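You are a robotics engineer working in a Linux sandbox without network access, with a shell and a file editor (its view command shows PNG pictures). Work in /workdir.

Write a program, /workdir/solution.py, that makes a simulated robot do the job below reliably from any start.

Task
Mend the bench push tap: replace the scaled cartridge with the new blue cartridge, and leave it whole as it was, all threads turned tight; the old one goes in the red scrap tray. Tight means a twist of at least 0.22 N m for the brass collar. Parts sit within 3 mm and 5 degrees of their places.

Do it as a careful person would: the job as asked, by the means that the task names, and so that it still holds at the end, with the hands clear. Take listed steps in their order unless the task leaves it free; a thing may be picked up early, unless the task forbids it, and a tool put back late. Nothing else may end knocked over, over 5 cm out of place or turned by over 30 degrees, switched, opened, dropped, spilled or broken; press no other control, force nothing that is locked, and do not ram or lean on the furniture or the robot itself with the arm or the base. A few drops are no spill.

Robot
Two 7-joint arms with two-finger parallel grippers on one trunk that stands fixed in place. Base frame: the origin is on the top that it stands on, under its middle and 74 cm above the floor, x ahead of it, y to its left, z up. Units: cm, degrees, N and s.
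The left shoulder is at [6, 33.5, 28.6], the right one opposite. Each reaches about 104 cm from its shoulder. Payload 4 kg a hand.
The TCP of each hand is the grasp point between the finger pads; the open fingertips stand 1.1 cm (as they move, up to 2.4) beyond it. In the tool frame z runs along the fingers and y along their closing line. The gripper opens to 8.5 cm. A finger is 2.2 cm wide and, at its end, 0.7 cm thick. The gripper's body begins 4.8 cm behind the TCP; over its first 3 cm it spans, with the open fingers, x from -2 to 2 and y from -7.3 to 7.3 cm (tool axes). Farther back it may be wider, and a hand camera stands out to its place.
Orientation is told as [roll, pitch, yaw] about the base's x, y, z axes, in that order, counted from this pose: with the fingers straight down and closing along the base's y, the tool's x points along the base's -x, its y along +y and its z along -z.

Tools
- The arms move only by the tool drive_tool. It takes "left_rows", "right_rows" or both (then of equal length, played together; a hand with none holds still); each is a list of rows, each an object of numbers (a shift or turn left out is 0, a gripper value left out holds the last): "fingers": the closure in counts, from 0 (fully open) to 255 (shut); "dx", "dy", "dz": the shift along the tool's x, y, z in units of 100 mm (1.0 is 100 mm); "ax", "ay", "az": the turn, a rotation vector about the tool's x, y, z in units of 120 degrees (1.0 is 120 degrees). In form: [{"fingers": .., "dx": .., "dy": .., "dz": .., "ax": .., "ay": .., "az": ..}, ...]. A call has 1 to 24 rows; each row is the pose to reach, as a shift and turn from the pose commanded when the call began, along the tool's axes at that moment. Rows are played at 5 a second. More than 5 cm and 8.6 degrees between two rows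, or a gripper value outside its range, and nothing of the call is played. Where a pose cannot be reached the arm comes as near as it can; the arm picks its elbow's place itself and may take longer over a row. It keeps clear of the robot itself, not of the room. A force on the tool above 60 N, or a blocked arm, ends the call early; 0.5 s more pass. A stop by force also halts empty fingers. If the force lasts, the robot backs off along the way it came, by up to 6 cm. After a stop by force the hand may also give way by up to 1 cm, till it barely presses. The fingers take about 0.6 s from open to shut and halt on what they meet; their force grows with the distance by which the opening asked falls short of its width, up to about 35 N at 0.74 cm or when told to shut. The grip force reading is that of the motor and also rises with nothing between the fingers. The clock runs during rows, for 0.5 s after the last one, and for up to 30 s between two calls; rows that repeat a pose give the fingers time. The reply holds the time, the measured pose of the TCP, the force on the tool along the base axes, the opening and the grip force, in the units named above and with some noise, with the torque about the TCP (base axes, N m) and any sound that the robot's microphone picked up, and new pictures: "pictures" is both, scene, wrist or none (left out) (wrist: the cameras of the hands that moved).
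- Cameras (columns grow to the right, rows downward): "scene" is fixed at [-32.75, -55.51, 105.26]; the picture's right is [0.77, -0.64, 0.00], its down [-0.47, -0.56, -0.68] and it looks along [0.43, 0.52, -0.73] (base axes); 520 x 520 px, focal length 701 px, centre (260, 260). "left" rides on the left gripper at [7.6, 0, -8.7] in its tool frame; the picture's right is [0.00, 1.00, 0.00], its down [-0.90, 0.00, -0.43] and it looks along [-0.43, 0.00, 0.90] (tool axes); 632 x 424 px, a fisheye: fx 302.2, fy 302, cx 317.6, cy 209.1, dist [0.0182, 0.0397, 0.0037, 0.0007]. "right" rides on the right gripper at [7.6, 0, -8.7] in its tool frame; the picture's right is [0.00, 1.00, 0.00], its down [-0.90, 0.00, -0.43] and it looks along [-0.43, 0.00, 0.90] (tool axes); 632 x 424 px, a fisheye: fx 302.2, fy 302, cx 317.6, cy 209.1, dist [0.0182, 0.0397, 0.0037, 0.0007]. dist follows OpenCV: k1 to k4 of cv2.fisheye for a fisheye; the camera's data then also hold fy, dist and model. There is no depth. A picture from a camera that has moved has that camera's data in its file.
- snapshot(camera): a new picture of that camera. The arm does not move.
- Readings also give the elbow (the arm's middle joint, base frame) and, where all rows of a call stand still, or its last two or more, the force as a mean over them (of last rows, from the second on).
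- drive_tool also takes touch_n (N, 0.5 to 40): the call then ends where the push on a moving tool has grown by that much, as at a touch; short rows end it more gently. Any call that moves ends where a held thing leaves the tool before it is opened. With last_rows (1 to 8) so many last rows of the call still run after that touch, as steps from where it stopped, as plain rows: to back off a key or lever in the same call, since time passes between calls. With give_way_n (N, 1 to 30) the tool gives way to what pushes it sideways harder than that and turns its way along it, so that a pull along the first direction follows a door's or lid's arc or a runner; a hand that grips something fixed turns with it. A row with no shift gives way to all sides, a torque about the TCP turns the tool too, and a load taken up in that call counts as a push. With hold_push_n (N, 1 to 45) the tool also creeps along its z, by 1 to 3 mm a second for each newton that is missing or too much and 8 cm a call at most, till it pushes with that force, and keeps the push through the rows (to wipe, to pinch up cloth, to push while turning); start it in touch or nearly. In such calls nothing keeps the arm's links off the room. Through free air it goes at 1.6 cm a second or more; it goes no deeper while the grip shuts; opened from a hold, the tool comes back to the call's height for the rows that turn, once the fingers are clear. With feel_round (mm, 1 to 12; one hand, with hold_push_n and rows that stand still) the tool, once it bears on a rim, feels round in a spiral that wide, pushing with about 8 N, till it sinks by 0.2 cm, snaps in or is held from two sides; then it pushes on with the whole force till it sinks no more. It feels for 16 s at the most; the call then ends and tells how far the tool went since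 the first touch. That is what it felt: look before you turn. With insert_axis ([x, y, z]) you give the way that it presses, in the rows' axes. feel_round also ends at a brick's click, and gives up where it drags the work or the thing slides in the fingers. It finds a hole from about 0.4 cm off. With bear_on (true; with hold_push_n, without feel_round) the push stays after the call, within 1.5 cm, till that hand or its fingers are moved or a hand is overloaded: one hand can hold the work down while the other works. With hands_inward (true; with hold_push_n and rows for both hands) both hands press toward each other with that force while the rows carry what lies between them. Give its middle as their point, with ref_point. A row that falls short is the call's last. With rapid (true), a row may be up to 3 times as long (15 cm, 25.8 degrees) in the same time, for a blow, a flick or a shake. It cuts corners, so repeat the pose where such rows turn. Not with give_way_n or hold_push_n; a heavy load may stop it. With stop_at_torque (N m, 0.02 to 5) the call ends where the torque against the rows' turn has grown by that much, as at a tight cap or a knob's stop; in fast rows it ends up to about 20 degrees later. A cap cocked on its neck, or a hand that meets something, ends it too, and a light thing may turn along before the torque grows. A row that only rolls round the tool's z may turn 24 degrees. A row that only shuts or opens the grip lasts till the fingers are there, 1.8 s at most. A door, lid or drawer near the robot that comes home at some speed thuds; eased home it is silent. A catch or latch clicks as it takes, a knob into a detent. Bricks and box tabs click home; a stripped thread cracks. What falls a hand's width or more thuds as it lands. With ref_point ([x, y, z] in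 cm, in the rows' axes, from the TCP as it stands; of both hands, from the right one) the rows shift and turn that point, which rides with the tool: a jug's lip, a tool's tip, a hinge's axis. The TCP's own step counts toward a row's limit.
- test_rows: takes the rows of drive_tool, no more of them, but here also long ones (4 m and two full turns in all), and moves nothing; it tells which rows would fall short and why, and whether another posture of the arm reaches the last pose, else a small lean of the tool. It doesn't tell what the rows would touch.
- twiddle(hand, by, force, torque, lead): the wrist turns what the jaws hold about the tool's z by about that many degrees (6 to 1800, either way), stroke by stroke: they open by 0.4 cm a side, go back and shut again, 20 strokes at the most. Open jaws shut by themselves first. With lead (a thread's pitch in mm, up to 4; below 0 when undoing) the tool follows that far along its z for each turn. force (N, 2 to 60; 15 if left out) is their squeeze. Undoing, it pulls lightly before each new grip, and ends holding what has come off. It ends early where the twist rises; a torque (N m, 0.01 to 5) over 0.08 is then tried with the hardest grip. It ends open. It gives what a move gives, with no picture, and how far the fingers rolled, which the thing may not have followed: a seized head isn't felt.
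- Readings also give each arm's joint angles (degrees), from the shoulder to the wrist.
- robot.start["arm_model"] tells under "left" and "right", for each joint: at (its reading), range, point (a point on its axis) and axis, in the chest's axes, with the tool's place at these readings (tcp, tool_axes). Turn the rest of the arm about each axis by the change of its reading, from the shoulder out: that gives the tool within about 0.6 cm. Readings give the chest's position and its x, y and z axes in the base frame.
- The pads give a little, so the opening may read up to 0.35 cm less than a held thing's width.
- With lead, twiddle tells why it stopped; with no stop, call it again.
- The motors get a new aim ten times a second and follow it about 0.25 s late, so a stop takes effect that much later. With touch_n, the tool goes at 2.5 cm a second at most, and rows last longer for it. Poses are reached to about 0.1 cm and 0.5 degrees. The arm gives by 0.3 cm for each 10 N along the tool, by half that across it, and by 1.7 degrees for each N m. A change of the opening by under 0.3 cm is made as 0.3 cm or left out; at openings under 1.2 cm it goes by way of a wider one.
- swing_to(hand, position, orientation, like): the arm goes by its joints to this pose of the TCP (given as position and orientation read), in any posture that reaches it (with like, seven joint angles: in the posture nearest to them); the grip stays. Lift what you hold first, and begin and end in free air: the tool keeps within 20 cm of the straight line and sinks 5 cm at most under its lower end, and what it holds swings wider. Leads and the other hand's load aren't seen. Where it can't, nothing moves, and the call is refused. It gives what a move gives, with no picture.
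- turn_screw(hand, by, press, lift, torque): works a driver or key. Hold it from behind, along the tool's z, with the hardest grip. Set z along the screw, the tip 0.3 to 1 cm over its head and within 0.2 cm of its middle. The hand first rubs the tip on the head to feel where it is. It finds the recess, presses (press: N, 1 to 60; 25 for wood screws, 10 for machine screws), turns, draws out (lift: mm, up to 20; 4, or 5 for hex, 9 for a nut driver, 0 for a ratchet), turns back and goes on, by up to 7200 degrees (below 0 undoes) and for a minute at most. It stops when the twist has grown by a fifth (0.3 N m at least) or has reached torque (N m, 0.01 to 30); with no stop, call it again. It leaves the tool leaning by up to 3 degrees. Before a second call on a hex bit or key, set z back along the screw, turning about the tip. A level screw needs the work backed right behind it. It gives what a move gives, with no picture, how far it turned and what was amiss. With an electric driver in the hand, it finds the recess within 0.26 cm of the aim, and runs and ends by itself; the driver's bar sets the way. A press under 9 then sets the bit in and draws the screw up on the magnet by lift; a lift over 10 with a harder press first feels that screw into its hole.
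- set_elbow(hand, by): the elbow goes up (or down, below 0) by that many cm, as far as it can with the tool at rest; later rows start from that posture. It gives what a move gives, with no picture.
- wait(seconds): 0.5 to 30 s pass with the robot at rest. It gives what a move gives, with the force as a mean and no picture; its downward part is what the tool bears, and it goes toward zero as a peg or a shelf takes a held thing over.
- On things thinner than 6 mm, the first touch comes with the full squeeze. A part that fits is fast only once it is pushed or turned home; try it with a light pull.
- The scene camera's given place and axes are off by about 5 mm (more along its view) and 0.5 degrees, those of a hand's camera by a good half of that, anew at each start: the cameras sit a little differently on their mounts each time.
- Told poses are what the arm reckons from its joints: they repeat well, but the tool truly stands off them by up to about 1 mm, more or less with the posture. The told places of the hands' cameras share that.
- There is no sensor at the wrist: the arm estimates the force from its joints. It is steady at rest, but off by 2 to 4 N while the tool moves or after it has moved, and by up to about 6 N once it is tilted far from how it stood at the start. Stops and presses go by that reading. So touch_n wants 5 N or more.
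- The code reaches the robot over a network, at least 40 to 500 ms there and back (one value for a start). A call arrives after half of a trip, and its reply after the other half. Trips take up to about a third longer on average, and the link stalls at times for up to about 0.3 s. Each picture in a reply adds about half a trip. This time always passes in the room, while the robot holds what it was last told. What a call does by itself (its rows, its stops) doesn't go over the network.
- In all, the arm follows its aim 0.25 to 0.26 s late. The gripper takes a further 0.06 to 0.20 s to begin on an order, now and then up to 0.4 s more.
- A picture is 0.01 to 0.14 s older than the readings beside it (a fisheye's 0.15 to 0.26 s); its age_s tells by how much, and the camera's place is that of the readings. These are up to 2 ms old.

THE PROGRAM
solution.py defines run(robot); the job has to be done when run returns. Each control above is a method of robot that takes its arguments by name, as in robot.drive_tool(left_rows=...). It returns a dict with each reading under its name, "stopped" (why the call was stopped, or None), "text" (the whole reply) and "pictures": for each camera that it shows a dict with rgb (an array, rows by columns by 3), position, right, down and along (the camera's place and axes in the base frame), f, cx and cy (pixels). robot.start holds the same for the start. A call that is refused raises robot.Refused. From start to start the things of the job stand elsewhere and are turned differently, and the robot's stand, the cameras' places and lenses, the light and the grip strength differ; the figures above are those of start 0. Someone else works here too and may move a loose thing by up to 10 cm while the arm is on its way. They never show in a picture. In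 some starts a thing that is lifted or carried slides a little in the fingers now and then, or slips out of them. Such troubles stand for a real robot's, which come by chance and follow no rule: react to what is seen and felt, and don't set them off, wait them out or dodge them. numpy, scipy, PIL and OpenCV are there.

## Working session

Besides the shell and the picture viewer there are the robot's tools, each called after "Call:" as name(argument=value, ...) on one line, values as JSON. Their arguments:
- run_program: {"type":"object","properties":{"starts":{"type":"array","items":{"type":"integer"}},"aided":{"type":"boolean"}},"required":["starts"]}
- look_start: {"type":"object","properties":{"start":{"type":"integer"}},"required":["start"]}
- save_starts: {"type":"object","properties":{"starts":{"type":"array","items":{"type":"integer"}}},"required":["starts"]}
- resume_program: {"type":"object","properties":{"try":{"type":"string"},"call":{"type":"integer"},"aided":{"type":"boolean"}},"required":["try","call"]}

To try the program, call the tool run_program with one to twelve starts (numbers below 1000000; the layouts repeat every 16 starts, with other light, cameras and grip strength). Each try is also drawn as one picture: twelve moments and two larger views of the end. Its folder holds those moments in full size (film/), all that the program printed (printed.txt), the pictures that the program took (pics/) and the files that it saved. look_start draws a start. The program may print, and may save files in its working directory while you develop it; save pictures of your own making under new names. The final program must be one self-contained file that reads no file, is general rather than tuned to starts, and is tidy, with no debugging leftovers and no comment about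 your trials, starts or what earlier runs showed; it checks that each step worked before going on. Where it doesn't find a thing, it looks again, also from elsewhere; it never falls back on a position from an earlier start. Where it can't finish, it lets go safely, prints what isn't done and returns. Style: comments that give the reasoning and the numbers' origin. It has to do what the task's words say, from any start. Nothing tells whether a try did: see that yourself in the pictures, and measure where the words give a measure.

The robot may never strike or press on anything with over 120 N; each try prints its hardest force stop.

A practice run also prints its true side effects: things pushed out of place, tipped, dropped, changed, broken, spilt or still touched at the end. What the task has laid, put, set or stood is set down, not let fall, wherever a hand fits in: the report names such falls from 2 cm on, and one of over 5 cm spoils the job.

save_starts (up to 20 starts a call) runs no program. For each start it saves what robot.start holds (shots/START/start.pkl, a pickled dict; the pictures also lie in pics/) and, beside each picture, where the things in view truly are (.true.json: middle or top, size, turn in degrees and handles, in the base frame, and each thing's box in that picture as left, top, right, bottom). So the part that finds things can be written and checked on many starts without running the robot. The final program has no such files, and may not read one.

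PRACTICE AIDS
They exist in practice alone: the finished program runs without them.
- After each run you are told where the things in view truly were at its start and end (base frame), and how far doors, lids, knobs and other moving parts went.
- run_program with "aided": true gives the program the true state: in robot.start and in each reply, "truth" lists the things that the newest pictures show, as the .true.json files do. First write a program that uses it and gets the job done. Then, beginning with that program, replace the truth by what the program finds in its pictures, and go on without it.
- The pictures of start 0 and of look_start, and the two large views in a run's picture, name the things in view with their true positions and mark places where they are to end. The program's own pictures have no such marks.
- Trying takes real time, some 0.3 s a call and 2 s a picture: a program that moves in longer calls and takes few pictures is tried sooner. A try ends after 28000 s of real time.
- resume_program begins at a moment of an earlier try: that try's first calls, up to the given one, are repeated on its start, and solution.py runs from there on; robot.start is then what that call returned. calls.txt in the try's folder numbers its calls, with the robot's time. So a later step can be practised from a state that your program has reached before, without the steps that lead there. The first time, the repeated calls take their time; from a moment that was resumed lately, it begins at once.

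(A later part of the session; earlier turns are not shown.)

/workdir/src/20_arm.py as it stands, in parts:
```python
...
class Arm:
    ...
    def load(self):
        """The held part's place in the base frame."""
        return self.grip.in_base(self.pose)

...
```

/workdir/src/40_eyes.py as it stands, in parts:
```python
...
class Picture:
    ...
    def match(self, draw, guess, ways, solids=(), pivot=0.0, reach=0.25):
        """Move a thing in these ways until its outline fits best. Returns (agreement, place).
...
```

Call:
run_program(starts=[2,0,10,14,1,15], aided=true)

```text
start 2: the program ran to its end; ended at 529 s after 342 calls; force stops 0; side effects: none; picture: runs/020_start2/film.png
truly, at the start (base frame, cm): blue cartridge middle [7.8, 3.8, 3.2], turned -44.0 degrees; chrome push cap middle [19.0, -1.0, 12.1], turned -90.0 degrees; scrap top [15.0, 19.0, 0.4], turned -87.0 degrees; push tap leaflet middle [36.0, -4.8, 13.3], turned -86.0 degrees
truly, at the end (base frame, cm): chrome push cap middle [19.0, -1.0, 12.1], turned -130.0 degrees; scaled cartridge middle [15.0, 19.1, 3.6], turned -48.0 degrees; scrap top [15.0, 19.0, 0.4], turned -87.0 degrees; dispenser tank body middle [18.5, -51.0, 7.6], turned -90.0 degrees; dispenser leaflet middle [38.9, -66.0, 13.3], turned -90.0 degrees
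The tap is mended.

start 0: the program ran to its end; ended at 546 s after 355 calls; force stops 0; side effects: none; picture: runs/020_start0/film.png
truly, at the start (base frame, cm): blue cartridge middle [13.8, -15.9, 3.2], turned -1.0 degrees; chrome push cap middle [19.0, -1.0, 12.1], turned -90.0 degrees; scrap top [15.0, 19.0, 0.4], turned -87.0 degrees; push tap leaflet middle [35.1, -3.4, 13.3], turned -96.0 degrees; red scrap tray middle [15.0, 19.0, 1.6], turned -87.0 degrees
truly, at the end (base frame, cm): chrome push cap middle [19.0, -1.0, 12.1], turned -130.0 degrees; scaled cartridge middle [15.1, 17.9, 3.6], turned -71.0 degrees; scrap top [15.0, 19.0, 0.4], turned -87.0 degrees; dispenser tank body middle [18.5, -51.0, 7.6], turned -90.0 degrees; dispenser leaflet middle [38.9, -66.0, 13.3], turned -90.0 degrees
The scaled cartridge: it slipped out of the fingers.
The tap is mended.

start 10: the program ran to its end; ended at 559 s after 374 calls; force stops 0; side effects: none; picture: runs/020_start10/film.png
truly, at the start (base frame, cm): blue cartridge middle [25.4, -3.8, 3.2], turned 9.0 degrees; chrome push cap middle [19.0, -1.0, 12.1], turned -90.0 degrees; scrap top [15.0, 19.0, 0.4], turned -87.0 degrees; push tap leaflet middle [39.1, 3.3, 13.3], turned -92.0 degrees; red scrap tray middle [15.0, 19.0, 1.6], turned -87.0 degrees
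truly, at the end (base frame, cm): chrome push cap middle [19.0, -1.0, 12.1], turned -129.0 degrees; scaled cartridge middle [15.2, 17.9, 3.6], turned -78.0 degrees; scrap top [15.0, 19.0, 0.4], turned -87.0 degrees; dispenser tank body middle [18.5, -51.0, 7.6], turned -90.0 degrees; dispenser leaflet middle [38.9, -66.0, 13.3], turned -90.0 degrees
The brass collar: it slipped out of the fingers.
The tap is mended.

start 14: the program ran to its end; ended at 561 s after 329 calls; force stops 0; side effects: none; picture: runs/020_start14/film.png
truly, at the start (base frame, cm): blue cartridge middle [24.6, 11.3, 3.2], turned -124.0 degrees; chrome push cap middle [19.0, -1.0, 12.1], turned -90.0 degrees; scrap top [15.0, 19.0, 0.4], turned -87.0 degrees; push tap leaflet middle [39.6, -1.1, 13.3], turned -90.0 degrees; red scrap tray middle [15.0, 19.0, 1.6], turned -87.0 degrees
truly, at the end (base frame, cm): chrome push cap middle [19.0, -1.0, 12.1], turned -130.0 degrees; scaled cartridge middle [15.1, 19.0, 3.6], turned -49.0 degrees; scrap top [15.0, 19.0, 0.4], turned -87.0 degrees; dispenser tank body middle [18.5, -51.0, 7.6], turned -90.0 degrees; dispenser leaflet middle [38.9, -66.0, 13.3], turned -90.0 degrees
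The tap is mended.

start 1: the program ran to its end; ended at 583 s after 397 calls; force stops 0; side effects: none; picture: runs/020_start1/film.png
truly, at the start (base frame, cm): blue cartridge middle [15.6, -22.9, 3.2], turned 138.0 degrees; chrome push cap middle [19.0, -1.0, 12.1], turned -90.0 degrees; scrap top [15.0, 19.0, 0.4], turned -87.0 degrees; push tap leaflet middle [36.4, -3.0, 13.3], turned -82.0 degrees; dispenser tank body middle [18.5, -51.0, 7.6], turned -90.0 degrees; tank hood middle [18.5, -40.5, 1.7], turned -86.0 degrees
truly, at the end (base frame, cm): chrome push cap middle [19.0, -1.0, 12.1], turned -130.0 degrees; scaled cartridge middle [15.0, 18.0, 3.6], turned -59.0 degrees; scrap top [15.0, 19.0, 0.4], turned -87.0 degrees; dispenser tank body middle [18.5, -51.0, 7.6], turned -90.0 degrees; dispenser leaflet middle [38.9, -66.0, 13.3], turned -90.0 degrees
The blue cartridge: it slipped out of the fingers.
The tap is mended.

start 15: the program ran to its end; ended at 584 s after 335 calls; force stops 0; side effects: none; picture: runs/020_start15/film.png
truly, at the start (base frame, cm): blue cartridge middle [14.1, -11.4, 3.2], turned 79.0 degrees; chrome push cap middle [19.0, -1.0, 12.1], turned -90.0 degrees; scrap top [15.0, 19.0, 0.4], turned -87.0 degrees; push tap leaflet middle [35.0, -2.3, 13.3], turned -93.0 degrees; red scrap tray middle [15.0, 19.0, 1.6], turned -87.0 degrees
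truly, at the end (base frame, cm): chrome push cap middle [19.0, -1.0, 12.1], turned -125.0 degrees; scaled cartridge middle [15.2, 17.9, 3.6], turned -76.0 degrees; scrap top [15.0, 19.0, 0.4], turned -87.0 degrees; dispenser tank body middle [18.5, -51.0, 7.6], turned -90.0 degrees; dispenser leaflet middle [38.9, -66.0, 13.3], turned -90.0 degrees
The tap is mended.
```

```bash
cd /workdir; for s in 2 0; do echo "== $s"; grep -E "note" runs/020_start$s/log.txt | grep -v "tray shows\|turned" | cut -c1-150; done
```

```text
== 2
   note seek tap 0.77 <[18.64, -1.38, 0.0] t90 b179>
   note calibrated [0.08, 0.19, 0.06, -0.27, 0.21, -0.19] <[18.95, -1.11, 0.0] t90 b179> <[26.04, -6.0, 0.0] t90 b4>
   note calibrated [0.07, 0.15, 0.27, 0.06, 0.26, -0.16] <[18.95, -0.87, 0.0] t90 b179> <[26.04, -6.0, 0.0] t90 b4>
   note seek red scrap tray 0.82 <[14.97, 19.12, 0.0] t90 b93>
   note seek blue cartridge 0.57 <[7.92, 3.89, 0.0] t0 b0>
   note take the chrome cap left [18.95, -0.87, 13.05] [0.0, 0.0, 51.16]
   note still chrome cap 0.58 <[18.99, -0.87, 9.5] t0 b0>
   note still blue cartridge 0.47 <[7.83, 3.89, 0.0] t0 b0>
   note still chrome cap 0.52 <[18.99, -0.84, 9.5] t0 b0>
   note load 0.55 <[-0.02, 0.0, 3.63] t179 b-180> <[19.02, -0.8, 16.89] t1 b51>
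   note set the chrome cap down left [18.95, -14.05, 3.63] [0.0, -0.82, 45.69]
   note load 0.54 <[-0.03, -0.0, 3.63] t179 b180> <[18.98, -14.0, 7.49] t0 b-115>
   note load 0.54 <[-0.03, 0.0, 3.71] t179 b-180> <[19.04, -14.05, -0.13] t1 b63>
   note still chrome cap 0.84 <[18.96, -13.99, 0.0] t0 b0>
   note take the brass collar left [18.95, -0.87, 12.01] [0.0, 0.0, 51.16]
   note still brass collar 0.49 <[19.02, -0.84, 9.6] t0 b0>
   note still blue cartridge 0.47 <[7.79, 3.92, 0.0] t0 b0>
   note still chrome cap 0.8 <[18.93, -13.99, 0.0] t0 b0>
   note still brass collar 0.45 <[18.99, -0.84, 9.6] t0 b0>
   note load 0.51 <[-0.12, 0.0, 2.02] t180 b-0> <[18.91, -0.8, 17.56] t0 b-139>
   note set the brass collar down left [8.9, -13.06, 2.02] [0.0, 0.2, 34.1]
   note load 0.55 <[-0.11, -0.0, 2.05] t179 b0> <[9.04, -13.05, 7.39] t0 b-146>
   note load 0.64 <[-0.1, -0.0, 2.02] t180 b0> <[9.08, -13.05, 0.24] t0 b-146>
   note still brass collar 0.61 <[9.02, -13.01, 0.0] t0 b0>
   note take the scaled cartridge right [18.95, -0.87, 13.73] [0.0, 0.0, -51.24]
   note still scaled cartridge 0.53 <[18.89, -1.06, 7.4] t0 b0>
   note still blue cartridge 0.64 <[7.79, 3.64, 0.0] t0 b0>
   note still scaled cartridge 0.44 <[18.86, -1.03, 7.4] t0 b0>
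   note load 0.39 <[0.08, 0.0, 6.51] t180 b-0> <[18.75, -1.09, 14.81] t0 b39>
   note set the scaled cartridge down right [15.08, 18.99, 6.91] [0.0, 0.0, -9.42]
   note load 0.27 <[0.01, 0.0, 6.34] t179 b-0> <[15.06, 18.98, 8.18] t1 b180>
   note tray 0.85 <[15.12, 18.89, 0.0] t90 b93>
   note load 0.37 <[0.05, -0.0, 6.34] t180 b0> <[14.91, 18.98, 0.42] t0 b5>
   note still scaled cartridge 0.46 <[14.93, 18.95, 0.4] t0 b0>
   note tray 0.87 <[15.04, 18.89, 0.0] t90 b93>
   note take the blue cartridge right [7.92, 3.85, 6.49] [0.0, -10.0, -122.31]
   note still blue cartridge 0.54 <[7.7, 3.61, 0.0] t0 b0>
   note still blue cartridge 0.46 <[7.73, 3.64, 0.0] t0 b0>
   note load 0.69 <[0.89, 0.0, 6.42] t171 b180> <[7.75, 3.61, 7.47] t0 b40>
   note load 0.57 <[1.0, -0.0, 6.61] t170 b-180> <[18.87, -1.15, 13.17] t1 b-29>
   note load 0.3 <[0.98, -0.0, 6.64] t170 b180> <[19.13, -1.02, 7.13] t1 b-153>
   note left on tap blue cartridge 0.55 <[18.95, -1.1, 7.31] t0 b-117>
   note take the brass collar left [9.02, -13.01, 2.41] [0.0, 0.0, 34.12]
   note still brass collar 0.62 <[9.02, -13.01, 0.0] t0 b0>
   note still brass collar 0.55 <[7.48, -20.91, 0.0] t0 b0>
   note take the brass collar left [7.33, -20.76, 2.57] [0.0, -10.0, -43.09]
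   note still brass collar 0.52 <[7.51, -20.94, 0.0] t0 b0>
   note still chrome cap 0.62 <[19.12, -13.99, 0.0] t0 b0>
   note still brass collar 0.36 <[7.48, -20.91, 0.0] t0 b0>
   note load 0.35 <[0.28, 0.0, 2.53] t170 b-180> <[7.46, -20.93, 7.45] t0 b-180>
   note load 0.55 <[0.28, 0.0, 2.5] t170 b-180> <[18.97, -0.91, 16.3] t0 b-45>
   note load 0.62 <[0.3, -0.0, 2.47] t169 b180> <[18.92, -0.99, 10.15] t1 b11>
   note left on tap brass collar 0.76 <[18.95, -0.87, 10.17] t0 b-45>
   note take the brass collar left [18.95, -0.87, 12.46] [0.0, 0.0, 51.16]
   note still brass collar 0.56 <[19.05, -0.81, 10.05] t0 b0>
   note still chrome cap 0.79 <[18.96, -13.99, 0.0] t0 b0>
   note still brass collar 0.53 <[18.99, -0.87, 10.05] t0 b0>
   note left on tap brass collar 0.72 <[18.96, -0.87, 9.63] t0 b180>
   note take the chrome cap left [18.96, -13.99, 3.55] [0.0, 0.0, 45.65]
   note still chrome cap 0.84 <[18.96, -14.02, 0.0] t0 b0>
   note still chrome cap 0.6 <[18.96, -13.99, 0.0] t0 b0>
   note load 0.55 <[-0.01, -0.0, 3.64] t179 b180> <[18.93, -14.04, 7.43] t1 b46>
   note load 0.5 <[-0.01, -0.0, 3.66] t180 b180> <[18.96, -0.89, 16.14] t0 b-134>
   note load 0.51 <[-0.02, -0.0, 3.66] t180 b0> <[19.1, -0.94, 9.39] t0 b-169>
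   note left on tap chrome cap 0.58 <[18.95, -0.87, 9.56] t0 b0>
== 0
   note seek tap 0.69 <[18.94, -1.27, 0.0] t90 b180>
   note calibrated [0.14, -0.11, -0.12, -0.28, 0.13, -0.07] <[18.9, -0.99, 0.0] t90 b180> <[25.6, -2.62, 0.0] t90 b-6>
   note calibrated [-0.31, -0.01, -0.19, -0.32, -0.22, 0.0] <[19.01, -0.89, 0.0] t90 b180> <[25.6, -2.62, 0.0] t90 b-6>
   note seek red scrap tray 0.77 <[14.89, 18.97, 0.0] t90 b93>
   note seek blue cartridge 0.46 <[13.95, -15.79, 0.0] t0 b0>
   note take the chrome cap left [19.01, -0.89, 13.05] [0.0, 0.0, 50.79]
   note still chrome cap 0.59 <[19.04, -0.86, 9.5] t0 b0>
   note still chrome cap 0.43 <[19.04, -0.86, 9.5] t0 b0>
   note load 0.44 <[0.04, -0.0, 3.65] t179 b180> <[19.0, -0.85, 16.87] t1 b51>
   note set the chrome cap down left [5.97, -11.99, 3.65] [0.0, -1.14, -14.92]
   note load 0.44 <[0.03, -0.0, 3.65] t179 b180> <[6.0, -11.97, 7.51] t0 b-180>
   note load 0.47 <[0.01, 0.0, 3.65] t179 b-180> <[6.04, -11.98, -0.1] t0 b165>
   note still chrome cap 0.74 <[5.98, -11.89, 0.0] t0 b0>
   note take the brass collar left [19.01, -0.89, 12.01] [0.0, 0.0, 50.79]
   note still brass collar 0.5 <[19.04, -0.83, 9.6] t0 b0>
   note still brass collar 0.42 <[19.01, -0.86, 9.6] t0 b0>
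   note load 0.5 <[-0.05, 0.0, 2.05] t180 b-0> <[18.96, -0.85, 17.52] t0 b-63>
   note set the brass collar down left [17.01, -24.05, 2.05] [0.0, 0.1, 100.88]
   note load 0.52 <[-0.05, 0.0, 1.96] t180 b-0> <[17.01, -23.95, 7.54] t0 b-52>
   note load 0.61 <[-0.06, -0.0, 2.02] t179 b-180> <[17.03, -23.92, 0.17] t0 b88>
   note still brass collar 0.56 <[17.19, -23.91, 0.0] t0 b0>
   note take the scaled cartridge right [19.01, -0.89, 13.73] [0.0, 0.0, -51.75]
   note still scaled cartridge 0.56 <[18.89, -0.99, 7.4] t0 b0>
   note still scaled cartridge 0.48 <[18.89, -0.96, 7.4] t0 b0>
   note load 0.4 <[0.04, 0.0, 6.37] t180 b180> <[18.8, -0.92, 14.88] t0 b-52>
   note set the scaled cartridge down right [15.02, 17.98, 6.77] [0.0, -0.11, -39.92]
   note MISHAP it slipped out of the fingers
   note seek scaled cartridge 0.46 <[16.23, 11.27, 0.0] t0 b0>
   note take the scaled cartridge right [16.23, 11.27, 6.33] [0.0, 0.0, -42.87]
   note still scaled cartridge 0.57 <[16.23, 11.24, 0.0] t0 b0>
   note tray 0.88 <[14.81, 18.97, 0.0] t90 b93>
   note still scaled cartridge 0.51 <[16.17, 11.3, 0.0] t0 b0>
   note load 0.53 <[-0.01, -0.0, 6.27] t179 b-0> <[16.17, 11.2, 7.59] t1 b128>
   note set the scaled cartridge down right [15.09, 17.92, 6.67] [0.0, 1.25, -39.92]
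   note load 0.28 <[0.14, -0.0, 6.36] t180 b-180> <[14.82, 18.07, 7.84] t2 b-29>
   note tray 0.85 <[14.81, 18.97, 0.0] t90 b93>
   note load 0.38 <[0.17, -0.0, 6.27] t179 b180> <[14.92, 18.03, 0.47] t0 b-23>
   note still scaled cartridge 0.44 <[15.06, 17.96, 0.4] t0 b0>
   note tray 0.87 <[14.81, 19.04, 0.0] t90 b93>
   note take the blue cartridge left [13.95, -15.79, 6.33] [0.0, 0.0, 39.22]
   note still blue cartridge 0.51 <[13.88, -15.76, 0.0] t0 b0>
   note still chrome cap 0.87 <[5.98, -11.92, 0.0] t0 b0>
   note still brass collar 0.59 <[17.22, -23.91, 0.0] t0 b0>
   note still blue cartridge 0.37 <[13.89, -15.73, 0.0] t0 b0>
   note load 0.59 <[-0.09, -0.0, 6.4] t179 b-0> <[14.0, -15.67, 7.45] t1 b-115>
   note load 0.53 <[-0.04, -0.0, 6.46] t180 b-0> <[18.97, -0.87, 13.38] t0 b-38>
   note load 0.33 <[0.03, -0.0, 6.46] t180 b180> <[18.96, -0.94, 7.34] t1 b3>
   note left on tap blue cartridge 0.48 <[19.01, -0.9, 7.31] t0 b90>
   note take the brass collar left [17.22, -23.91, 2.41] [0.0, 0.0, 101.11]
   note still brass collar 0.55 <[17.16, -23.91, 0.0] t0 b0>
   note still brass collar 0.56 <[17.13, -23.95, 0.0] t0 b0>
   note load 0.52 <[0.0, -0.0, 2.46] t180 b0> <[17.2, -23.9, 7.43] t0 b11>
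   note load 0.54 <[0.02, 0.0, 2.37] t180 b-0> <[19.05, -0.87, 16.16] t0 b11>
   note load 0.69 <[0.04, 0.0, 2.4] t179 b-180> <[18.97, -0.92, 10.14] t1 b3>
   note left on tap brass collar 0.78 <[19.01, -0.89, 10.23] t0 b45>
   note take the brass collar left [19.01, -0.89, 12.46] [0.0, 0.0, 50.79]
   note still brass collar 0.58 <[19.04, -0.8, 10.05] t0 b0>
   note still brass collar 0.51 <[18.98, -0.83, 10.05] t0 b0>
   note left on tap brass collar 0.75 <[19.01, -0.89, 9.66] t0 b180>
   note take the chrome cap left [5.98, -11.92, 3.55] [0.0, 0.0, -14.95]
   note still chrome cap 0.72 <[5.98, -11.92, 0.0] t0 b0>
   note still chrome cap 0.6 <[5.98, -11.92, 0.0] t0 b0>
   note load 0.49 <[0.06, -0.0, 3.64] t179 b180> <[5.94, -11.93, 7.38] t1 b-15>
   note load 0.39 <[0.03, -0.0, 3.58] t180 b180> <[19.04, -0.84, 16.19] t1 b-146>
   note load 0.41 <[0.02, 0.0, 3.55] t179 b-180> <[19.01, -0.94, 9.5] t1 b22>
   note left on tap chrome cap 0.47 <[19.01, -0.9, 9.67] t0 b90>
```

View /workdir/runs/020_start0/film.png

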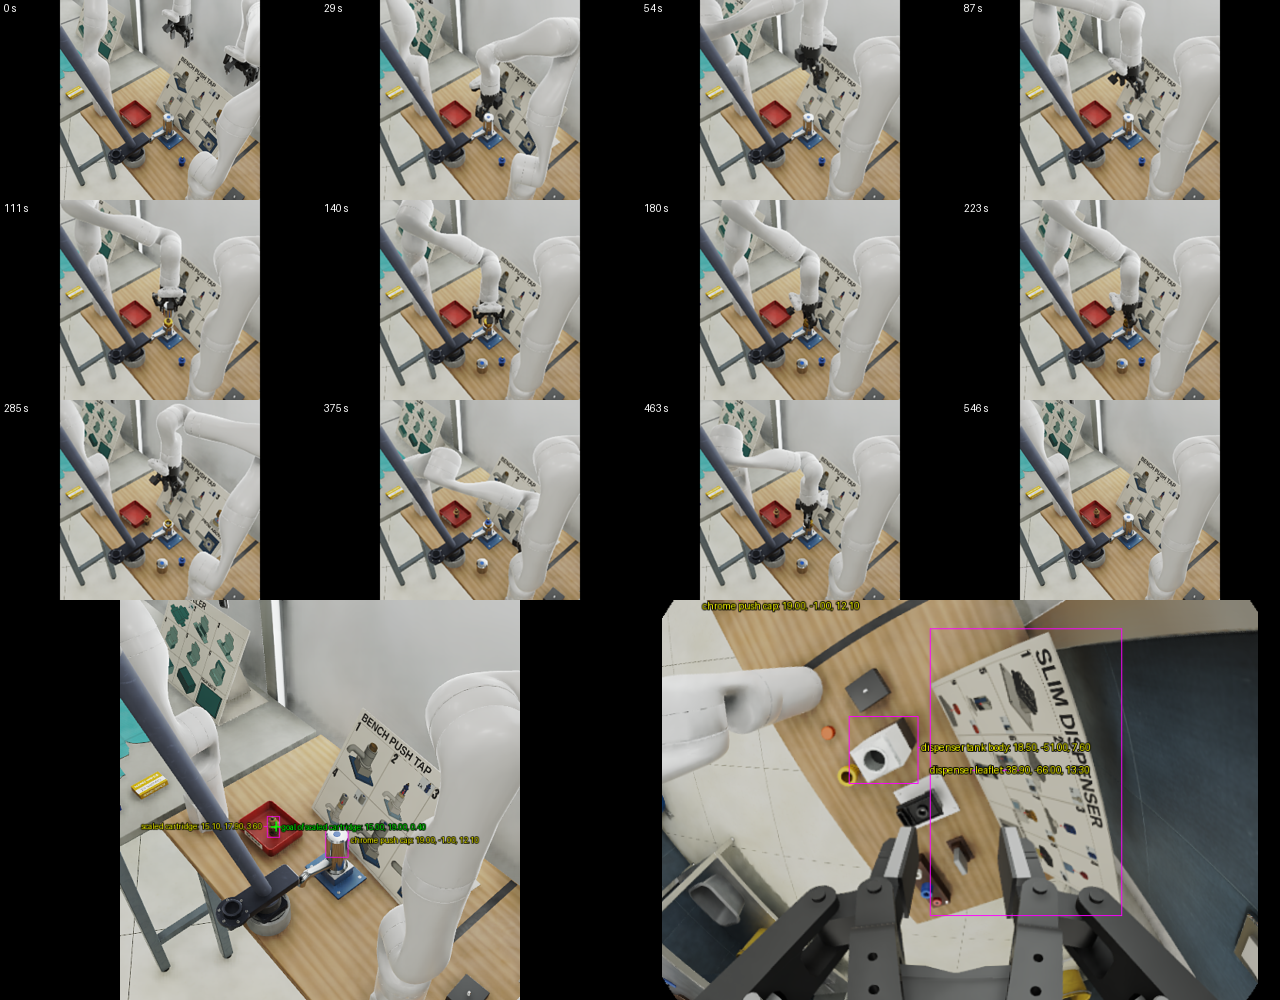

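```bash
cd /workdir; cat > dev/low.py <<'E'
import sys,re,glob,collections
import numpy as np
sc=collections.defaultdict(list)
for d in sys.argv[1:]:
    held=None; cnt=0
    for l in open(d+'/log.txt'):
        m=re.match(r'\s+note take the (.*?) (left|right)',l)
        if m: held=m.group(1); cnt=0
        m=re.match(r'\s+note (still|seek|left on tap) (.*?) (-?[\d.]+) <\[(.*?), (.*?), (.*?)\] t(\d+)',l)
        if m:
            where='tap' if float(m.group(6))>5 else 'bench'
            sc[(m.group(1),m.group(2),where)].append((float(m.group(3)),d[-7:]))
        m=re.match(r'\s+note load (-?[\d.]+) <.*> <\[(.*?), (.*?), (.*?)\]',l)
        if m: sc[('load',held,'')].append((float(m.group(1)),d[-7:]))
for k in sorted(sc):
    v=sorted(sc[k]); print(k,len(v),'min',v[:2],'med',v[len(v)//2][0])
E
python dev/low.py runs/020_start*; for s in 10 1; do echo "== $s"; grep -E "note" runs/020_start$s/log.txt | grep -v "tray shows\|turned" | grep -B4 -A16 MISHAP | cut -c1-150; done; grep -h "turned" runs/020_start*/log.txt | grep True
```

```text
('left on tap', 'blue cartridge', 'tap') 6 min [(0.48, '_start0'), (0.55, '_start2')] med 0.58
('left on tap', 'brass collar', 'tap') 12 min [(0.69, '_start1'), (0.69, 'start10')] med 0.73
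('left on tap', 'chrome cap', 'tap') 6 min [(0.47, '_start0'), (0.57, '_start1')] med 0.61
('load', 'blue cartridge', '') 21 min [(0.29, '_start1'), (0.3, '_start2')] med 0.57
('load', 'brass collar', '') 36 min [(0.33, '_start1'), (0.34, 'start14')] med 0.55
('load', 'chrome cap', '') 36 min [(0.39, '_start0'), (0.41, '_start0')] med 0.56
('load', 'scaled cartridge', '') 19 min [(0.24, '_start1'), (0.27, '_start2')] med 0.38
('seek', 'blue cartridge', 'bench') 8 min [(0.34, 'start10'), (0.42, 'start14')] med 0.49
('seek', 'brass collar', 'tap') 1 min [(0.5, 'start10')] med 0.5
('seek', 'red scrap tray', 'bench') 6 min [(0.76, 'start10'), (0.77, '_start0')] med 0.81
('seek', 'scaled cartridge', 'bench') 1 min [(0.46, '_start0')] med 0.46
('seek', 'tap', 'bench') 6 min [(0.69, '_start0'), (0.76, 'start14')] med 0.77
('still', 'blue cartridge', 'bench') 33 min [(0.37, '_start0'), (0.42, 'start14')] med 0.52
('still', 'brass collar', 'bench') 23 min [(0.36, '_start2'), (0.52, '_start2')] med 0.57
('still', 'brass collar', 'tap') 28 min [(0.41, 'start10'), (0.41, 'start14')] med 0.5
('still', 'chrome cap', 'bench') 34 min [(0.6, '_start0'), (0.6, '_start2')] med 0.8
('still', 'chrome cap', 'tap') 12 min [(0.43, '_start0'), (0.52, '_start2')] med 0.57
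('still', 'scaled cartridge', 'bench') 9 min [(0.42, '_start1'), (0.43, '_start1')] med 0.44
('still', 'scaled cartridge', 'tap') 12 min [(0.42, '_start1'), (0.44, '_start2')] med 0.53
== 10
   note still brass collar 0.51 <[19.1, -0.93, 9.6] t0 b0>
   note still blue cartridge 0.52 <[25.61, -3.71, 0.0] t0 b0>
   note still chrome cap 0.8 <[18.96, -14.03, 0.0] t0 b0>
   note still brass collar 0.41 <[19.1, -0.87, 9.6] t0 b0>
   note MISHAP it slipped out of the fingers
   note seek brass collar 0.5 <[19.17, -0.93, 10.4] t3 b-146>
   note take the brass collar left [19.13, -0.97, 12.86] [0.0, 0.0, 50.79]
   note still brass collar 0.45 <[19.04, -0.96, 10.4] t3 b-146>
   note still blue cartridge 0.52 <[25.55, -3.71, 0.0] t0 b0>
   note still chrome cap 0.8 <[18.96, -14.03, 0.0] t0 b0>
   note still brass collar 0.45 <[19.06, -0.92, 10.06] t1 b45>
   note take the brass collar left [19.07, -0.9, 12.49] [0.0, 0.0, 50.63]
   note still brass collar 0.51 <[19.06, -0.95, 10.06] t1 b45>
   note still blue cartridge 0.51 <[25.55, -3.74, 0.0] t0 b0>
   note still chrome cap 0.8 <[18.96, -14.03, 0.0] t0 b0>
   note still brass collar 0.44 <[19.03, -0.95, 10.06] t1 b45>
   note load 0.54 <[0.04, -0.0, 2.42] t179 b-180> <[19.09, -0.98, 17.55] t1 b36>
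   note set the brass collar down left [9.0, -13.0, 2.42] [0.0, -0.89, 33.58]
   note load 0.53 <[0.05, -0.0, 2.42] t179 b180> <[9.03, -13.03, 7.53] t0 b-133>
   note load 0.62 <[0.05, 0.0, 2.39] t179 b-180> <[8.99, -12.99, 0.01] t1 b25>
   note still brass collar 0.56 <[9.07, -12.95, 0.0] t0 b0>
== 1
   note take the blue cartridge left [15.55, -22.67, 6.49] [0.0, 10.0, 114.39]
   note still blue cartridge 0.67 <[15.71, -22.89, 0.0] t0 b0>
   note still brass collar 0.54 <[8.06, -11.83, 0.0] t0 b0>
   note still blue cartridge 0.45 <[15.71, -22.93, 0.0] t0 b0>
   note MISHAP it slipped out of the fingers
   note seek blue cartridge 0.62 <[16.28, -23.95, 1.22] t84 b-64>
   note take the blue cartridge right [19.02, -29.61, 2.85] [0.0, 40.0, -64.2]
   note still blue cartridge 0.68 <[16.21, -23.84, 1.22] t84 b-65>
   note still blue cartridge 0.61 <[16.17, -23.77, 1.22] t84 b-64>
   note load 0.76 <[3.74, -0.0, 5.48] t136 b180> <[16.18, -23.77, 8.57] t84 b-64>
   note set the blue cartridge down right [2.64, 11.88, 6.6] [0.0, -40.0, -190.44]
   note load 0.29 <[3.66, -0.0, 5.11] t136 b-180> <[2.05, 11.89, 7.84] t4 b171>
   note load 0.38 <[3.49, -0.0, 4.95] t136 b180> <[1.84, 12.0, 0.38] t4 b172>
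   note still blue cartridge 0.61 <[1.44, 12.22, 0.0] t0 b0>
   note take the blue cartridge right [1.44, 12.22, 6.33] [0.0, 0.0, -54.76]
   note still blue cartridge 0.55 <[1.56, 12.19, 0.0] t0 b0>
   note still scaled cartridge 0.42 <[15.1, 18.15, 0.4] t0 b0>
   note still blue cartridge 0.46 <[1.56, 12.22, 0.0] t0 b0>
   note load 0.68 <[0.0, 0.0, 6.64] t179 b0> <[1.55, 12.09, 7.25] t1 b125>
   note load 0.62 <[0.03, 0.0, 6.64] t179 b0> <[18.94, -0.88, 13.41] t0 b-12>
   note load 0.37 <[0.08, 0.0, 6.67] t180 b180> <[18.97, -0.92, 7.37] t0 b-12>
   note turned 1076.61 True
   note turned 1081.89 True
   note turned 924.87 True
   note turned 1080.62 True
   note turned 1081.05 True
   note turned 1083.19 True
   note turned 1084.24 True
   note turned 1081.76 True
   note turned 1082.74 True
   note turned 1099.67 True
   note turned 1116.47 True
   note turned 1082.11 True
   note turned 1094.87 True
```

```bash
cd /workdir; for s in 2 0 10 14 1 15; do echo "== $s"; grep -B1 -E "note turned .* True" runs/020_start$s/log.txt | grep -v '^--' | cut -c1-330; done
```

```text
== 2
 480.4 l play {'stop_at_torque': 0.45} [18.95, -0.81, 11.97] [0.2, 0.0, 100.1] F [0.4, 0.4, -1.2] Tz -0.13 w 4.04 j7 58.8 ez 61.39 stopped in row 7 (left hand): the torque grew by the amount asked; the 
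   note turned 1082.11 True
 486.0 l play {'stop_at_torque': 0.45} [18.97, -0.9, 12.03] [-0.1, 0.0, 118.4] F [0.2, 1.2, 0.5] Tz -0.12 w 3.93 j7 43.4 ez 60.0 stopped in row 4 (left hand): the torque grew by the amount asked; the 
   note turned 1094.87 True
== 0
 496.4 l play {'stop_at_torque': 0.45} [18.96, -0.92, 11.97] [0.1, 0.0, 104.8] F [-3.1, -4.2, -1.3] Tz -0.3 w 3.92 j7 55.2 ez 60.91 stopped in row 6 (left hand): the torque grew by the amount asked; the 
   note turned 1076.61 True
 501.1 l play {'stop_at_torque': 0.45} [18.98, -0.93, 12.06] [0.1, 0.1, 125.5] F [-1.0, -0.7, 1.0] Tz -0.36 w 4.0 j7 37.0 ez 59.88 stopped in row 3 (left hand): the torque grew by the amount asked; the 
   note turned 1081.89 True
== 10
 508.0 l play {'stop_at_torque': 0.45} [18.99, -0.92, 12.01] [0.2, 0.0, 99.3] F [0.5, 1.2, 0.3] Tz -0.11 w 3.93 j7 40.7 ez 65.71 stopped in row 8 (left hand): the torque grew by the amount asked; the 
   note turned 1083.19 True
 512.6 l play {'stop_at_torque': 0.45} [19.08, -1.13, 11.98] [-0.1, 0.0, 129.6] F [1.6, -0.6, 0.7] Tz -0.1 w 3.93 j7 17.0 ez 64.49 stopped in row 2 (left hand): the torque grew by the amount asked; the 
   note turned 1084.24 True
== 14
 506.9 l play {'stop_at_torque': 0.45} [19.02, -0.89, 12.05] [0.1, 0.0, 99.2] F [-1.0, 1.8, -0.3] Tz 0.03 w 3.92 j7 50.2 ez 64.11 stopped in row 7 (left hand): the torque grew by the amount asked; the 
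   note turned 1081.76 True
 512.4 l play {'stop_at_torque': 0.45} [19.0, -0.94, 12.0] [0.1, 0.0, 129.5] F [-0.5, 2.3, -0.1] Tz 0.12 w 3.92 j7 26.8 ez 62.21 stopped in row 2 (left hand): the torque grew by the amount asked; the 
   note turned 1082.74 True
== 1
 520.2 l play {'stop_at_torque': 0.45} [19.02, -1.05, 12.06] [0.2, 0.0, 106.2] F [-0.4, 1.5, -2.0] Tz -0.22 w 3.91 j7 33.3 ez 65.79 stopped in row 7 (left hand): the torque grew by the amount asked; the 
   note turned 924.87 True
 538.0 l play {'stop_at_torque': 0.45} [19.06, -1.11, 11.96] [-0.1, 0.1, 124.2] F [-2.4, 2.4, 1.2] Tz -0.25 w 4.01 j7 18.8 ez 65.18 stopped in row 3 (left hand): the torque grew by the amount asked; the 
   note turned 1080.62 True
 541.8 l play {'stop_at_torque': 0.45} [19.06, -1.09, 12.03] [-0.1, 0.1, 129.9] F [-1.2, 2.9, -0.5] Tz -0.2 w 3.91 j7 13.6 ez 65.09 stopped in row 2 (left hand): the torque grew by the amount asked; the 
   note turned 1081.05 True
== 15
 525.7 l play {'stop_at_torque': 0.45} [19.06, -0.87, 12.01] [0.2, 0.2, 82.4] F [-2.5, 1.1, 0.6] Tz 0.01 w 3.97 j7 73.9 ez 62.38 stopped in row 12 (left hand): the torque grew by the amount asked; th 
   note turned 1099.67 True
 532.7 l play {'stop_at_torque': 0.45} [19.1, -1.1, 12.02] [0.0, 0.1, 114.2] F [-0.5, -0.5, 0.6] Tz 0.0 w 3.9 j7 47.3 ez 60.19 stopped in row 5 (left hand): the torque grew by the amount asked; the 
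   note turned 1116.47 True
```

```bash
cd /workdir; grep -n "turned 924" runs/020_start1/log.txt; awk 'NR>=1' runs/020_start1/log.txt | grep -B9 -A14 "turned 924" | cut -c1-420
```

```text
359:   note turned 924.87 True
 505.9 l fingers 5.18 [18.93, -0.98, 12.03] [0.1, 0.0, -19.9] F [-0.3, 2.1, 0.6] Tz -0.21 w 5.17 j7 99.6 ez 64.89  
 508.5 l play  [19.08, -0.98, 12.03] [-0.1, 0.0, 130.9] F [-1.2, 1.6, -1.3] Tz -0.28 w 5.17 j7 29.3 ez 60.7  
 510.1 l fingers  [19.04, -1.02, 12.04] [-0.1, 0.0, 130.3] F [-1.2, 2.2, -1.1] Tz -0.17 w 3.91 j7 29.5 ez 60.68  
 512.7 l play {'stop_at_torque': 0.45} [18.92, -0.97, 11.99] [-0.2, -0.1, -20.1] F [-4.2, 2.7, -0.1] Tz -0.23 w 3.91 j7 106.0 ez 65.91  
   note turned 900.75 False
 513.7 l fingers 5.18 [19.08, -0.98, 11.96] [-0.2, -0.1, -19.6] F [-0.8, 1.4, 0.5] Tz -0.32 w 5.17 j7 105.9 ez 65.91  
 516.3 l play  [19.06, -1.0, 12.07] [0.2, 0.0, 130.7] F [-0.6, 2.3, -0.3] Tz -0.49 w 5.17 j7 13.9 ez 65.09  
 518.0 l fingers  [19.05, -1.03, 12.07] [0.2, 0.0, 130.5] F [0.0, 1.7, 0.3] Tz -0.52 w 3.91 j7 13.9 ez 65.09  
 520.2 l play {'stop_at_torque': 0.45} [19.02, -1.05, 12.06] [0.2, 0.0, 106.2] F [-0.4, 1.5, -2.0] Tz -0.22 w 3.91 j7 33.3 ez 65.79 stopped in row 7 (left hand): the torque grew by the amount asked; the 
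   note turned 924.87 True
 521.1 l fingers 5.18 [19.02, -1.05, 12.05] [0.2, 0.0, 106.2] F [0.1, 1.9, -2.3] Tz -0.21 w 5.17 j7 33.3 ez 65.79  
 522.1 l play  [19.09, -1.06, 11.98] [0.2, 0.1, 130.1] F [-0.7, 1.4, -0.6] Tz -0.28 w 5.17 j7 13.6 ez 65.2  
 523.6 l fingers  [19.06, -1.07, 11.99] [0.3, 0.1, 130.3] F [-0.3, 0.6, -0.5] Tz -0.17 w 4.01 j7 13.5 ez 65.2  
 529.0 l play {'stop_at_torque': 0.45} [18.96, -1.0, 11.96] [0.1, 0.2, 10.2] F [-4.9, 3.3, 0.4] Tz -0.2 w 3.95 j7 110.9 ez 67.11  
 531.2 l play {'stop_at_torque': 0.45} [18.96, -0.99, 11.95] [0.1, 0.2, -19.3] F [-4.5, 2.0, 0.5] Tz 0.16 w 3.95 j7 135.5 ez 67.2  
   note turned 1074.5 False
 532.6 l fingers 5.18 [18.96, -0.99, 11.94] [0.1, 0.1, -19.2] F [-0.4, 1.8, -0.1] Tz -0.14 w 5.17 j7 135.5 ez 67.2  
 535.4 l play  [19.1, -1.05, 11.97] [-0.2, 0.1, 130.5] F [0.4, 3.0, 0.5] Tz -0.08 w 5.17 j7 14.2 ez 64.9  
 536.8 l fingers  [19.06, -1.08, 11.97] [-0.1, 0.1, 130.4] F [-1.8, 1.2, 0.1] Tz -0.02 w 3.95 j7 14.3 ez 64.89  
 538.0 l play {'stop_at_torque': 0.45} [19.06, -1.11, 11.96] [-0.1, 0.1, 124.2] F [-2.4, 2.4, 1.2] Tz -0.25 w 4.01 j7 18.8 ez 65.18 stopped in row 3 (left hand): the torque grew by the amount asked; the 
   note turned 1080.62 True
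 539.1 l fingers 5.18 [19.06, -1.11, 11.95] [-0.1, 0.1, 124.7] F [-1.0, 2.4, 1.0] Tz -0.16 w 5.24 j7 18.4 ez 65.18  
 539.9 l play  [19.08, -1.06, 12.03] [-0.1, 0.1, 130.9] F [-0.5, 1.6, -0.8] Tz -0.44 w 5.24 j7 13.2 ez 65.0  
 540.9 l fingers  [19.06, -1.08, 12.03] [0.0, 0.1, 130.8] F [-2.1, 0.2, -1.3] Tz -0.46 w 3.91 j7 13.3 ez 65.09  
```

```bash
cd /workdir; grep -n "" runs/020_start1/calls.txt | awk -F: '{print $2":"$3":"$4}' | grep -E " 5(29|3[0-9]|4[0-4])\.[0-9]" | cut -c1-160 | head -30; cat dev/job_drop.py | head -40; python - <<'E'
import pickle,glob
f=sorted(glob.glob('runs/020_start1/v*.pkl'))[-12]
d=pickle.load(open(f,'rb')); print(d['tag']); 
for t in d['truth']: print(t)
E
```

```text
358 529.0 s drive_tool::
359 531.2 s drive_tool::
360 532.6 s drive_tool::
361 535.4 s drive_tool::
362 536.8 s drive_tool::
363 538.0 s drive_tool::
364 539.1 s drive_tool::
365 539.9 s drive_tool::
366 540.9 s drive_tool::
367 541.8 s drive_tool::
368 543.0 s drive_tool::
369 544.1 s drive_tool::


# ------------------------------------------------------------------------------------- the job

HOVER_TIPS = 8.0    # fingertips this high pass over any loose part, even one that has been moved
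STROKE = (-20.0, 130.0)     # the last joint's angles between which the collar is turned
SEAT_TWIST = 0.45   # twice the 0.22 N m asked, as the estimate wanders by 0.2; the pads slip at 0.7


class Job:
    def __init__(self, robot):
        self.robot = robot
        self.arms = [Arm(robot, "right"), Arm(robot, "left")]
        self.bench = Bench()
        self.eyes = Eyes(robot, self.bench)
        self.active = None
        self.calibrated = set()
        self.grip = None    # the held part's place in the tool frame

    # ---- getting about

    def rest_pose(self, arm):
        """High and off to the arm's own side, where the other arm never comes."""
        at = [32.0, arm.sign * 52.0, 45.0]
        return Pose(at, [0, 0, arm.yaw_for(at, 100)])

    def rest(self, arm):
        goal = self.rest_pose(arm)
        if np.linalg.norm(arm.aim.at - goal.at) > 1:
            arm.go(arm.aim.at_height(max(arm.aim.at[2], 32.0)), goal, step=4.0)

    def use(self, arm):
        """Give the bench to this arm."""
        if arm is not self.active:
            self.rest(next(other for other in self.arms if other is not arm))
            self.active = arm
        return arm

    def outline(self, arm):
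        points = hand_points(arm.width)
follow_load
{'name': 'blue cartridge', 'centre': [19.1, -1.0, 10.6], 'size': [3.1, 3.1, 6.3], 'yaw': 66.0, 'tilt': 0, 'foot_top_z': [7.4, 13.7]}
{'name': 'brass collar', 'centre': [18.9, -1.0, 17.2], 'size': [4.1, 4.1, 2.1], 'yaw': -94.0, 'tilt': 0, 'foot_top_z': [16.1, 18.3]}
{'name': 'chrome push cap', 'centre': [17.9, -14.1, 2.6], 'size': [4.8, 4.8, 5.1], 'yaw': -97.0, 'tilt': 0, 'foot_top_z': [0.0, 5.1]}
{'name': 'scaled cartridge', 'centre': [15.0, 18.0, 3.6], 'size': [3.1, 3.1, 6.3], 'yaw': -59.0, 'tilt': 0, 'foot_top_z': [0.4, 6.7]}
{'name': 'scrap', 'top': [15.0, 19.0, 0.4], 'size': [12.4, 10.4], 'yaw': -87.0}
{'name': 'push tap leaflet', 'centre': [36.4, -3.0, 13.3], 'size': [42.0, 19.3, 26.5], 'yaw': -82.0, 'tilt': 0, 'foot_top_z': [0.0, 26.5]}
{'name': 'red scrap tray', 'centre': [15.0, 19.0, 1.6], 'size': [13.0, 11.0, 3.2], 'yaw': -87.0, 'tilt': 0, 'foot_top_z': [0.0, 3.2]}
{'name': 'dispenser tank body', 'centre': [18.5, -51.0, 7.6], 'size': [5.6, 6.6, 15.2], 'yaw': -90.0, 'tilt': 0, 'foot_top_z': [0.0, 15.2]}
{'name': 'dispenser leaflet', 'centre': [38.9, -66.0, 13.3], 'size': [42.0, 19.3, 26.5], 'yaw': -90.0, 'tilt': 0, 'foot_top_z': [0.0, 26.5]}
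{'name': 'tank hood', 'centre': [18.5, -40.5, 1.7], 'size': [5.6, 6.6, 3.4], 'yaw': -86.0, 'tilt': 0, 'foot_top_z': [0.0, 3.4]}
```

```bash
cd /workdir; cat > solution.py <<'E'
import numpy as np
def run(robot):
    def st(tag, r):
        s = robot.snapshot(camera="left")
        t = [(x['yaw'], x['foot_top_z'][0]) for x in s.get('truth') or [] if x['name']=='brass collar']
        extra=[l for l in r['text'].split('\n') if l.startswith('heard')]
        print(tag, 'yaw', r['left_orientation'][2], 'Tz', r['left_ft_torque'][2], 'grip', r['left_grip_force'], 'true', t, r['stopped'], extra)
    st('start', robot.wait(seconds=0.5))
    for k in range(14):
        r = robot.drive_tool(left_rows=[{"az": 1/120}]*3)
        st(f'cmd {k+1}', r)
    for k in range(3):
        r = robot.drive_tool(left_rows=[{"az": i*2/120} for i in range(1,11)]+[{"az":20/120}]*3)
        st(f'+20', r)
    r = robot.drive_tool(left_rows=[{"fingers": 90}]); st('open', r)
    r = robot.drive_tool(left_rows=[{"az": -i*10/120} for i in range(1,4)]+[{"az":-30/120}]*3); st('back', r)
    r = robot.drive_tool(left_rows=[{"az": i*10/120} for i in range(1,4)]+[{"az":30/120}]*3); st('forth', r)
    r = robot.drive_tool(left_rows=[{"fingers": 255}]); st('shut', r)
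    for k in range(8):
        r = robot.drive_tool(left_rows=[{"az": -1/120}]*3)
        st(f'undo {k+1}', r)
E
```

```text
(no output)
```

Call:
resume_program(try="020_start1", call=362, aided=true)

```text
start 1: the program ran to its end; ended at 582 s after 60 calls; force stops 0; side effects: pt collar is still touched; picture: runs/021_start1/film.png
truly, at the start (base frame, cm): blue cartridge middle [15.6, -22.9, 3.2], turned 138.0 degrees; chrome push cap middle [19.0, -1.0, 12.1], turned -90.0 degrees; scrap top [15.0, 19.0, 0.4], turned -87.0 degrees; push tap leaflet middle [36.4, -3.0, 13.3], turned -82.0 degrees; dispenser tank body middle [18.5, -51.0, 7.6], turned -90.0 degrees; tank hood middle [18.5, -40.5, 1.7], turned -86.0 degrees
truly, at the end (base frame, cm): blue cartridge middle [19.1, -1.0, 10.6], turned 66.0 degrees; brass collar middle [19.0, -1.0, 10.7], turned -88.0 degrees; chrome push cap middle [17.9, -14.1, 2.6], turned -97.0 degrees; scaled cartridge middle [15.0, 18.0, 3.6], turned -59.0 degrees; scrap top [15.0, 19.0, 0.4], turned -87.0 degrees; push tap leaflet middle [36.4, -3.0, 13.3], turned -82.0 degrees; red scrap tray middle [15.0, 19.0, 1.6], turned -87.0 degrees; dispenser tank body middle [18.5, -51.0, 7.6], turned -90.0 degrees; dispenser leaflet middle [38.9, -66.0, 13.3], turned -90.0 degrees; tank hood middle [18.5, -40.5, 1.7], turned -86.0 degrees
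start yaw 130.4 Tz -0.03 grip 36.0 true [(-93.0, 9.6)] None []
cmd 1 yaw 129.9 Tz 0.23 grip 37.1 true [(-93.0, 9.6)] None []
cmd 2 yaw 128.9 Tz 0.04 grip 36.8 true [(-94.0, 9.6)] None []
cmd 3 yaw 128.0 Tz 0.12 grip 36.6 true [(-95.0, 9.6)] None []
cmd 4 yaw 127.5 Tz 0.48 grip 37.1 true [(-95.0, 9.6)] None []
cmd 5 yaw 126.7 Tz 0.44 grip 36.5 true [(-95.0, 9.6)] None []
cmd 6 yaw 125.4 Tz 0.42 grip 37.2 true [(-95.0, 9.6)] None []
cmd 7 yaw 124.5 Tz 0.43 grip 37.2 true [(-95.0, 9.6)] None []
cmd 8 yaw 123.7 Tz 0.31 grip 36.9 true [(-95.0, 9.6)] None []
cmd 9 yaw 122.5 Tz 0.2 grip 36.5 true [(-95.0, 9.6)] None []
cmd 10 yaw 121.5 Tz 0.19 grip 36.9 true [(-95.0, 9.6)] None []
cmd 11 yaw 120.4 Tz 0.28 grip 37.1 true [(-95.0, 9.6)] None []
cmd 12 yaw 119.3 Tz 0.22 grip 37.3 true [(-95.0, 9.6)] None []
cmd 13 yaw 118.1 Tz 0.19 grip 37.1 true [(-95.0, 9.6)] None []
cmd 14 yaw 117.2 Tz 0.13 grip 36.7 true [(-95.0, 9.6)] None []
+20 yaw 97.6 Tz 0.43 grip 37.0 true [(-95.0, 9.6)] None []
+20 yaw 76.5 Tz -0.13 grip 37.0 true [(-95.0, 9.6)] None []
+20 yaw 57.2 Tz 0.03 grip 36.6 true [(-95.0, 9.6)] None []
open yaw 56.2 Tz -0.23 grip 0.0 true [(-95.0, 9.6)] None []
back yaw 86.2 Tz -0.28 grip 0.0 true [(-95.0, 9.6)] None []
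forth yaw 56.4 Tz -0.18 grip 0.0 true [(-95.0, 9.6)] None []
shut yaw 56.4 Tz -0.23 grip 36.2 true [(-95.0, 9.6)] None []
undo 1 yaw 56.8 Tz -0.51 grip 36.6 true [(-95.0, 9.6)] None []
undo 2 yaw 57.7 Tz -0.5 grip 36.5 true [(-94.0, 9.6)] None []
undo 3 yaw 58.6 Tz -0.5 grip 36.6 true [(-93.0, 9.6)] None []
undo 4 yaw 59.5 Tz -0.62 grip 36.6 true [(-92.0, 9.6)] None []
undo 5 yaw 60.6 Tz -0.6 grip 36.9 true [(-91.0, 9.6)] None []
undo 6 yaw 61.5 Tz -0.63 grip 37.1 true [(-90.0, 9.6)] None []
undo 7 yaw 62.4 Tz -0.63 grip 37.5 true [(-89.0, 9.6)] None []
undo 8 yaw 63.7 Tz -0.57 grip 37.3 true [(-88.0, 9.6)] None []
```

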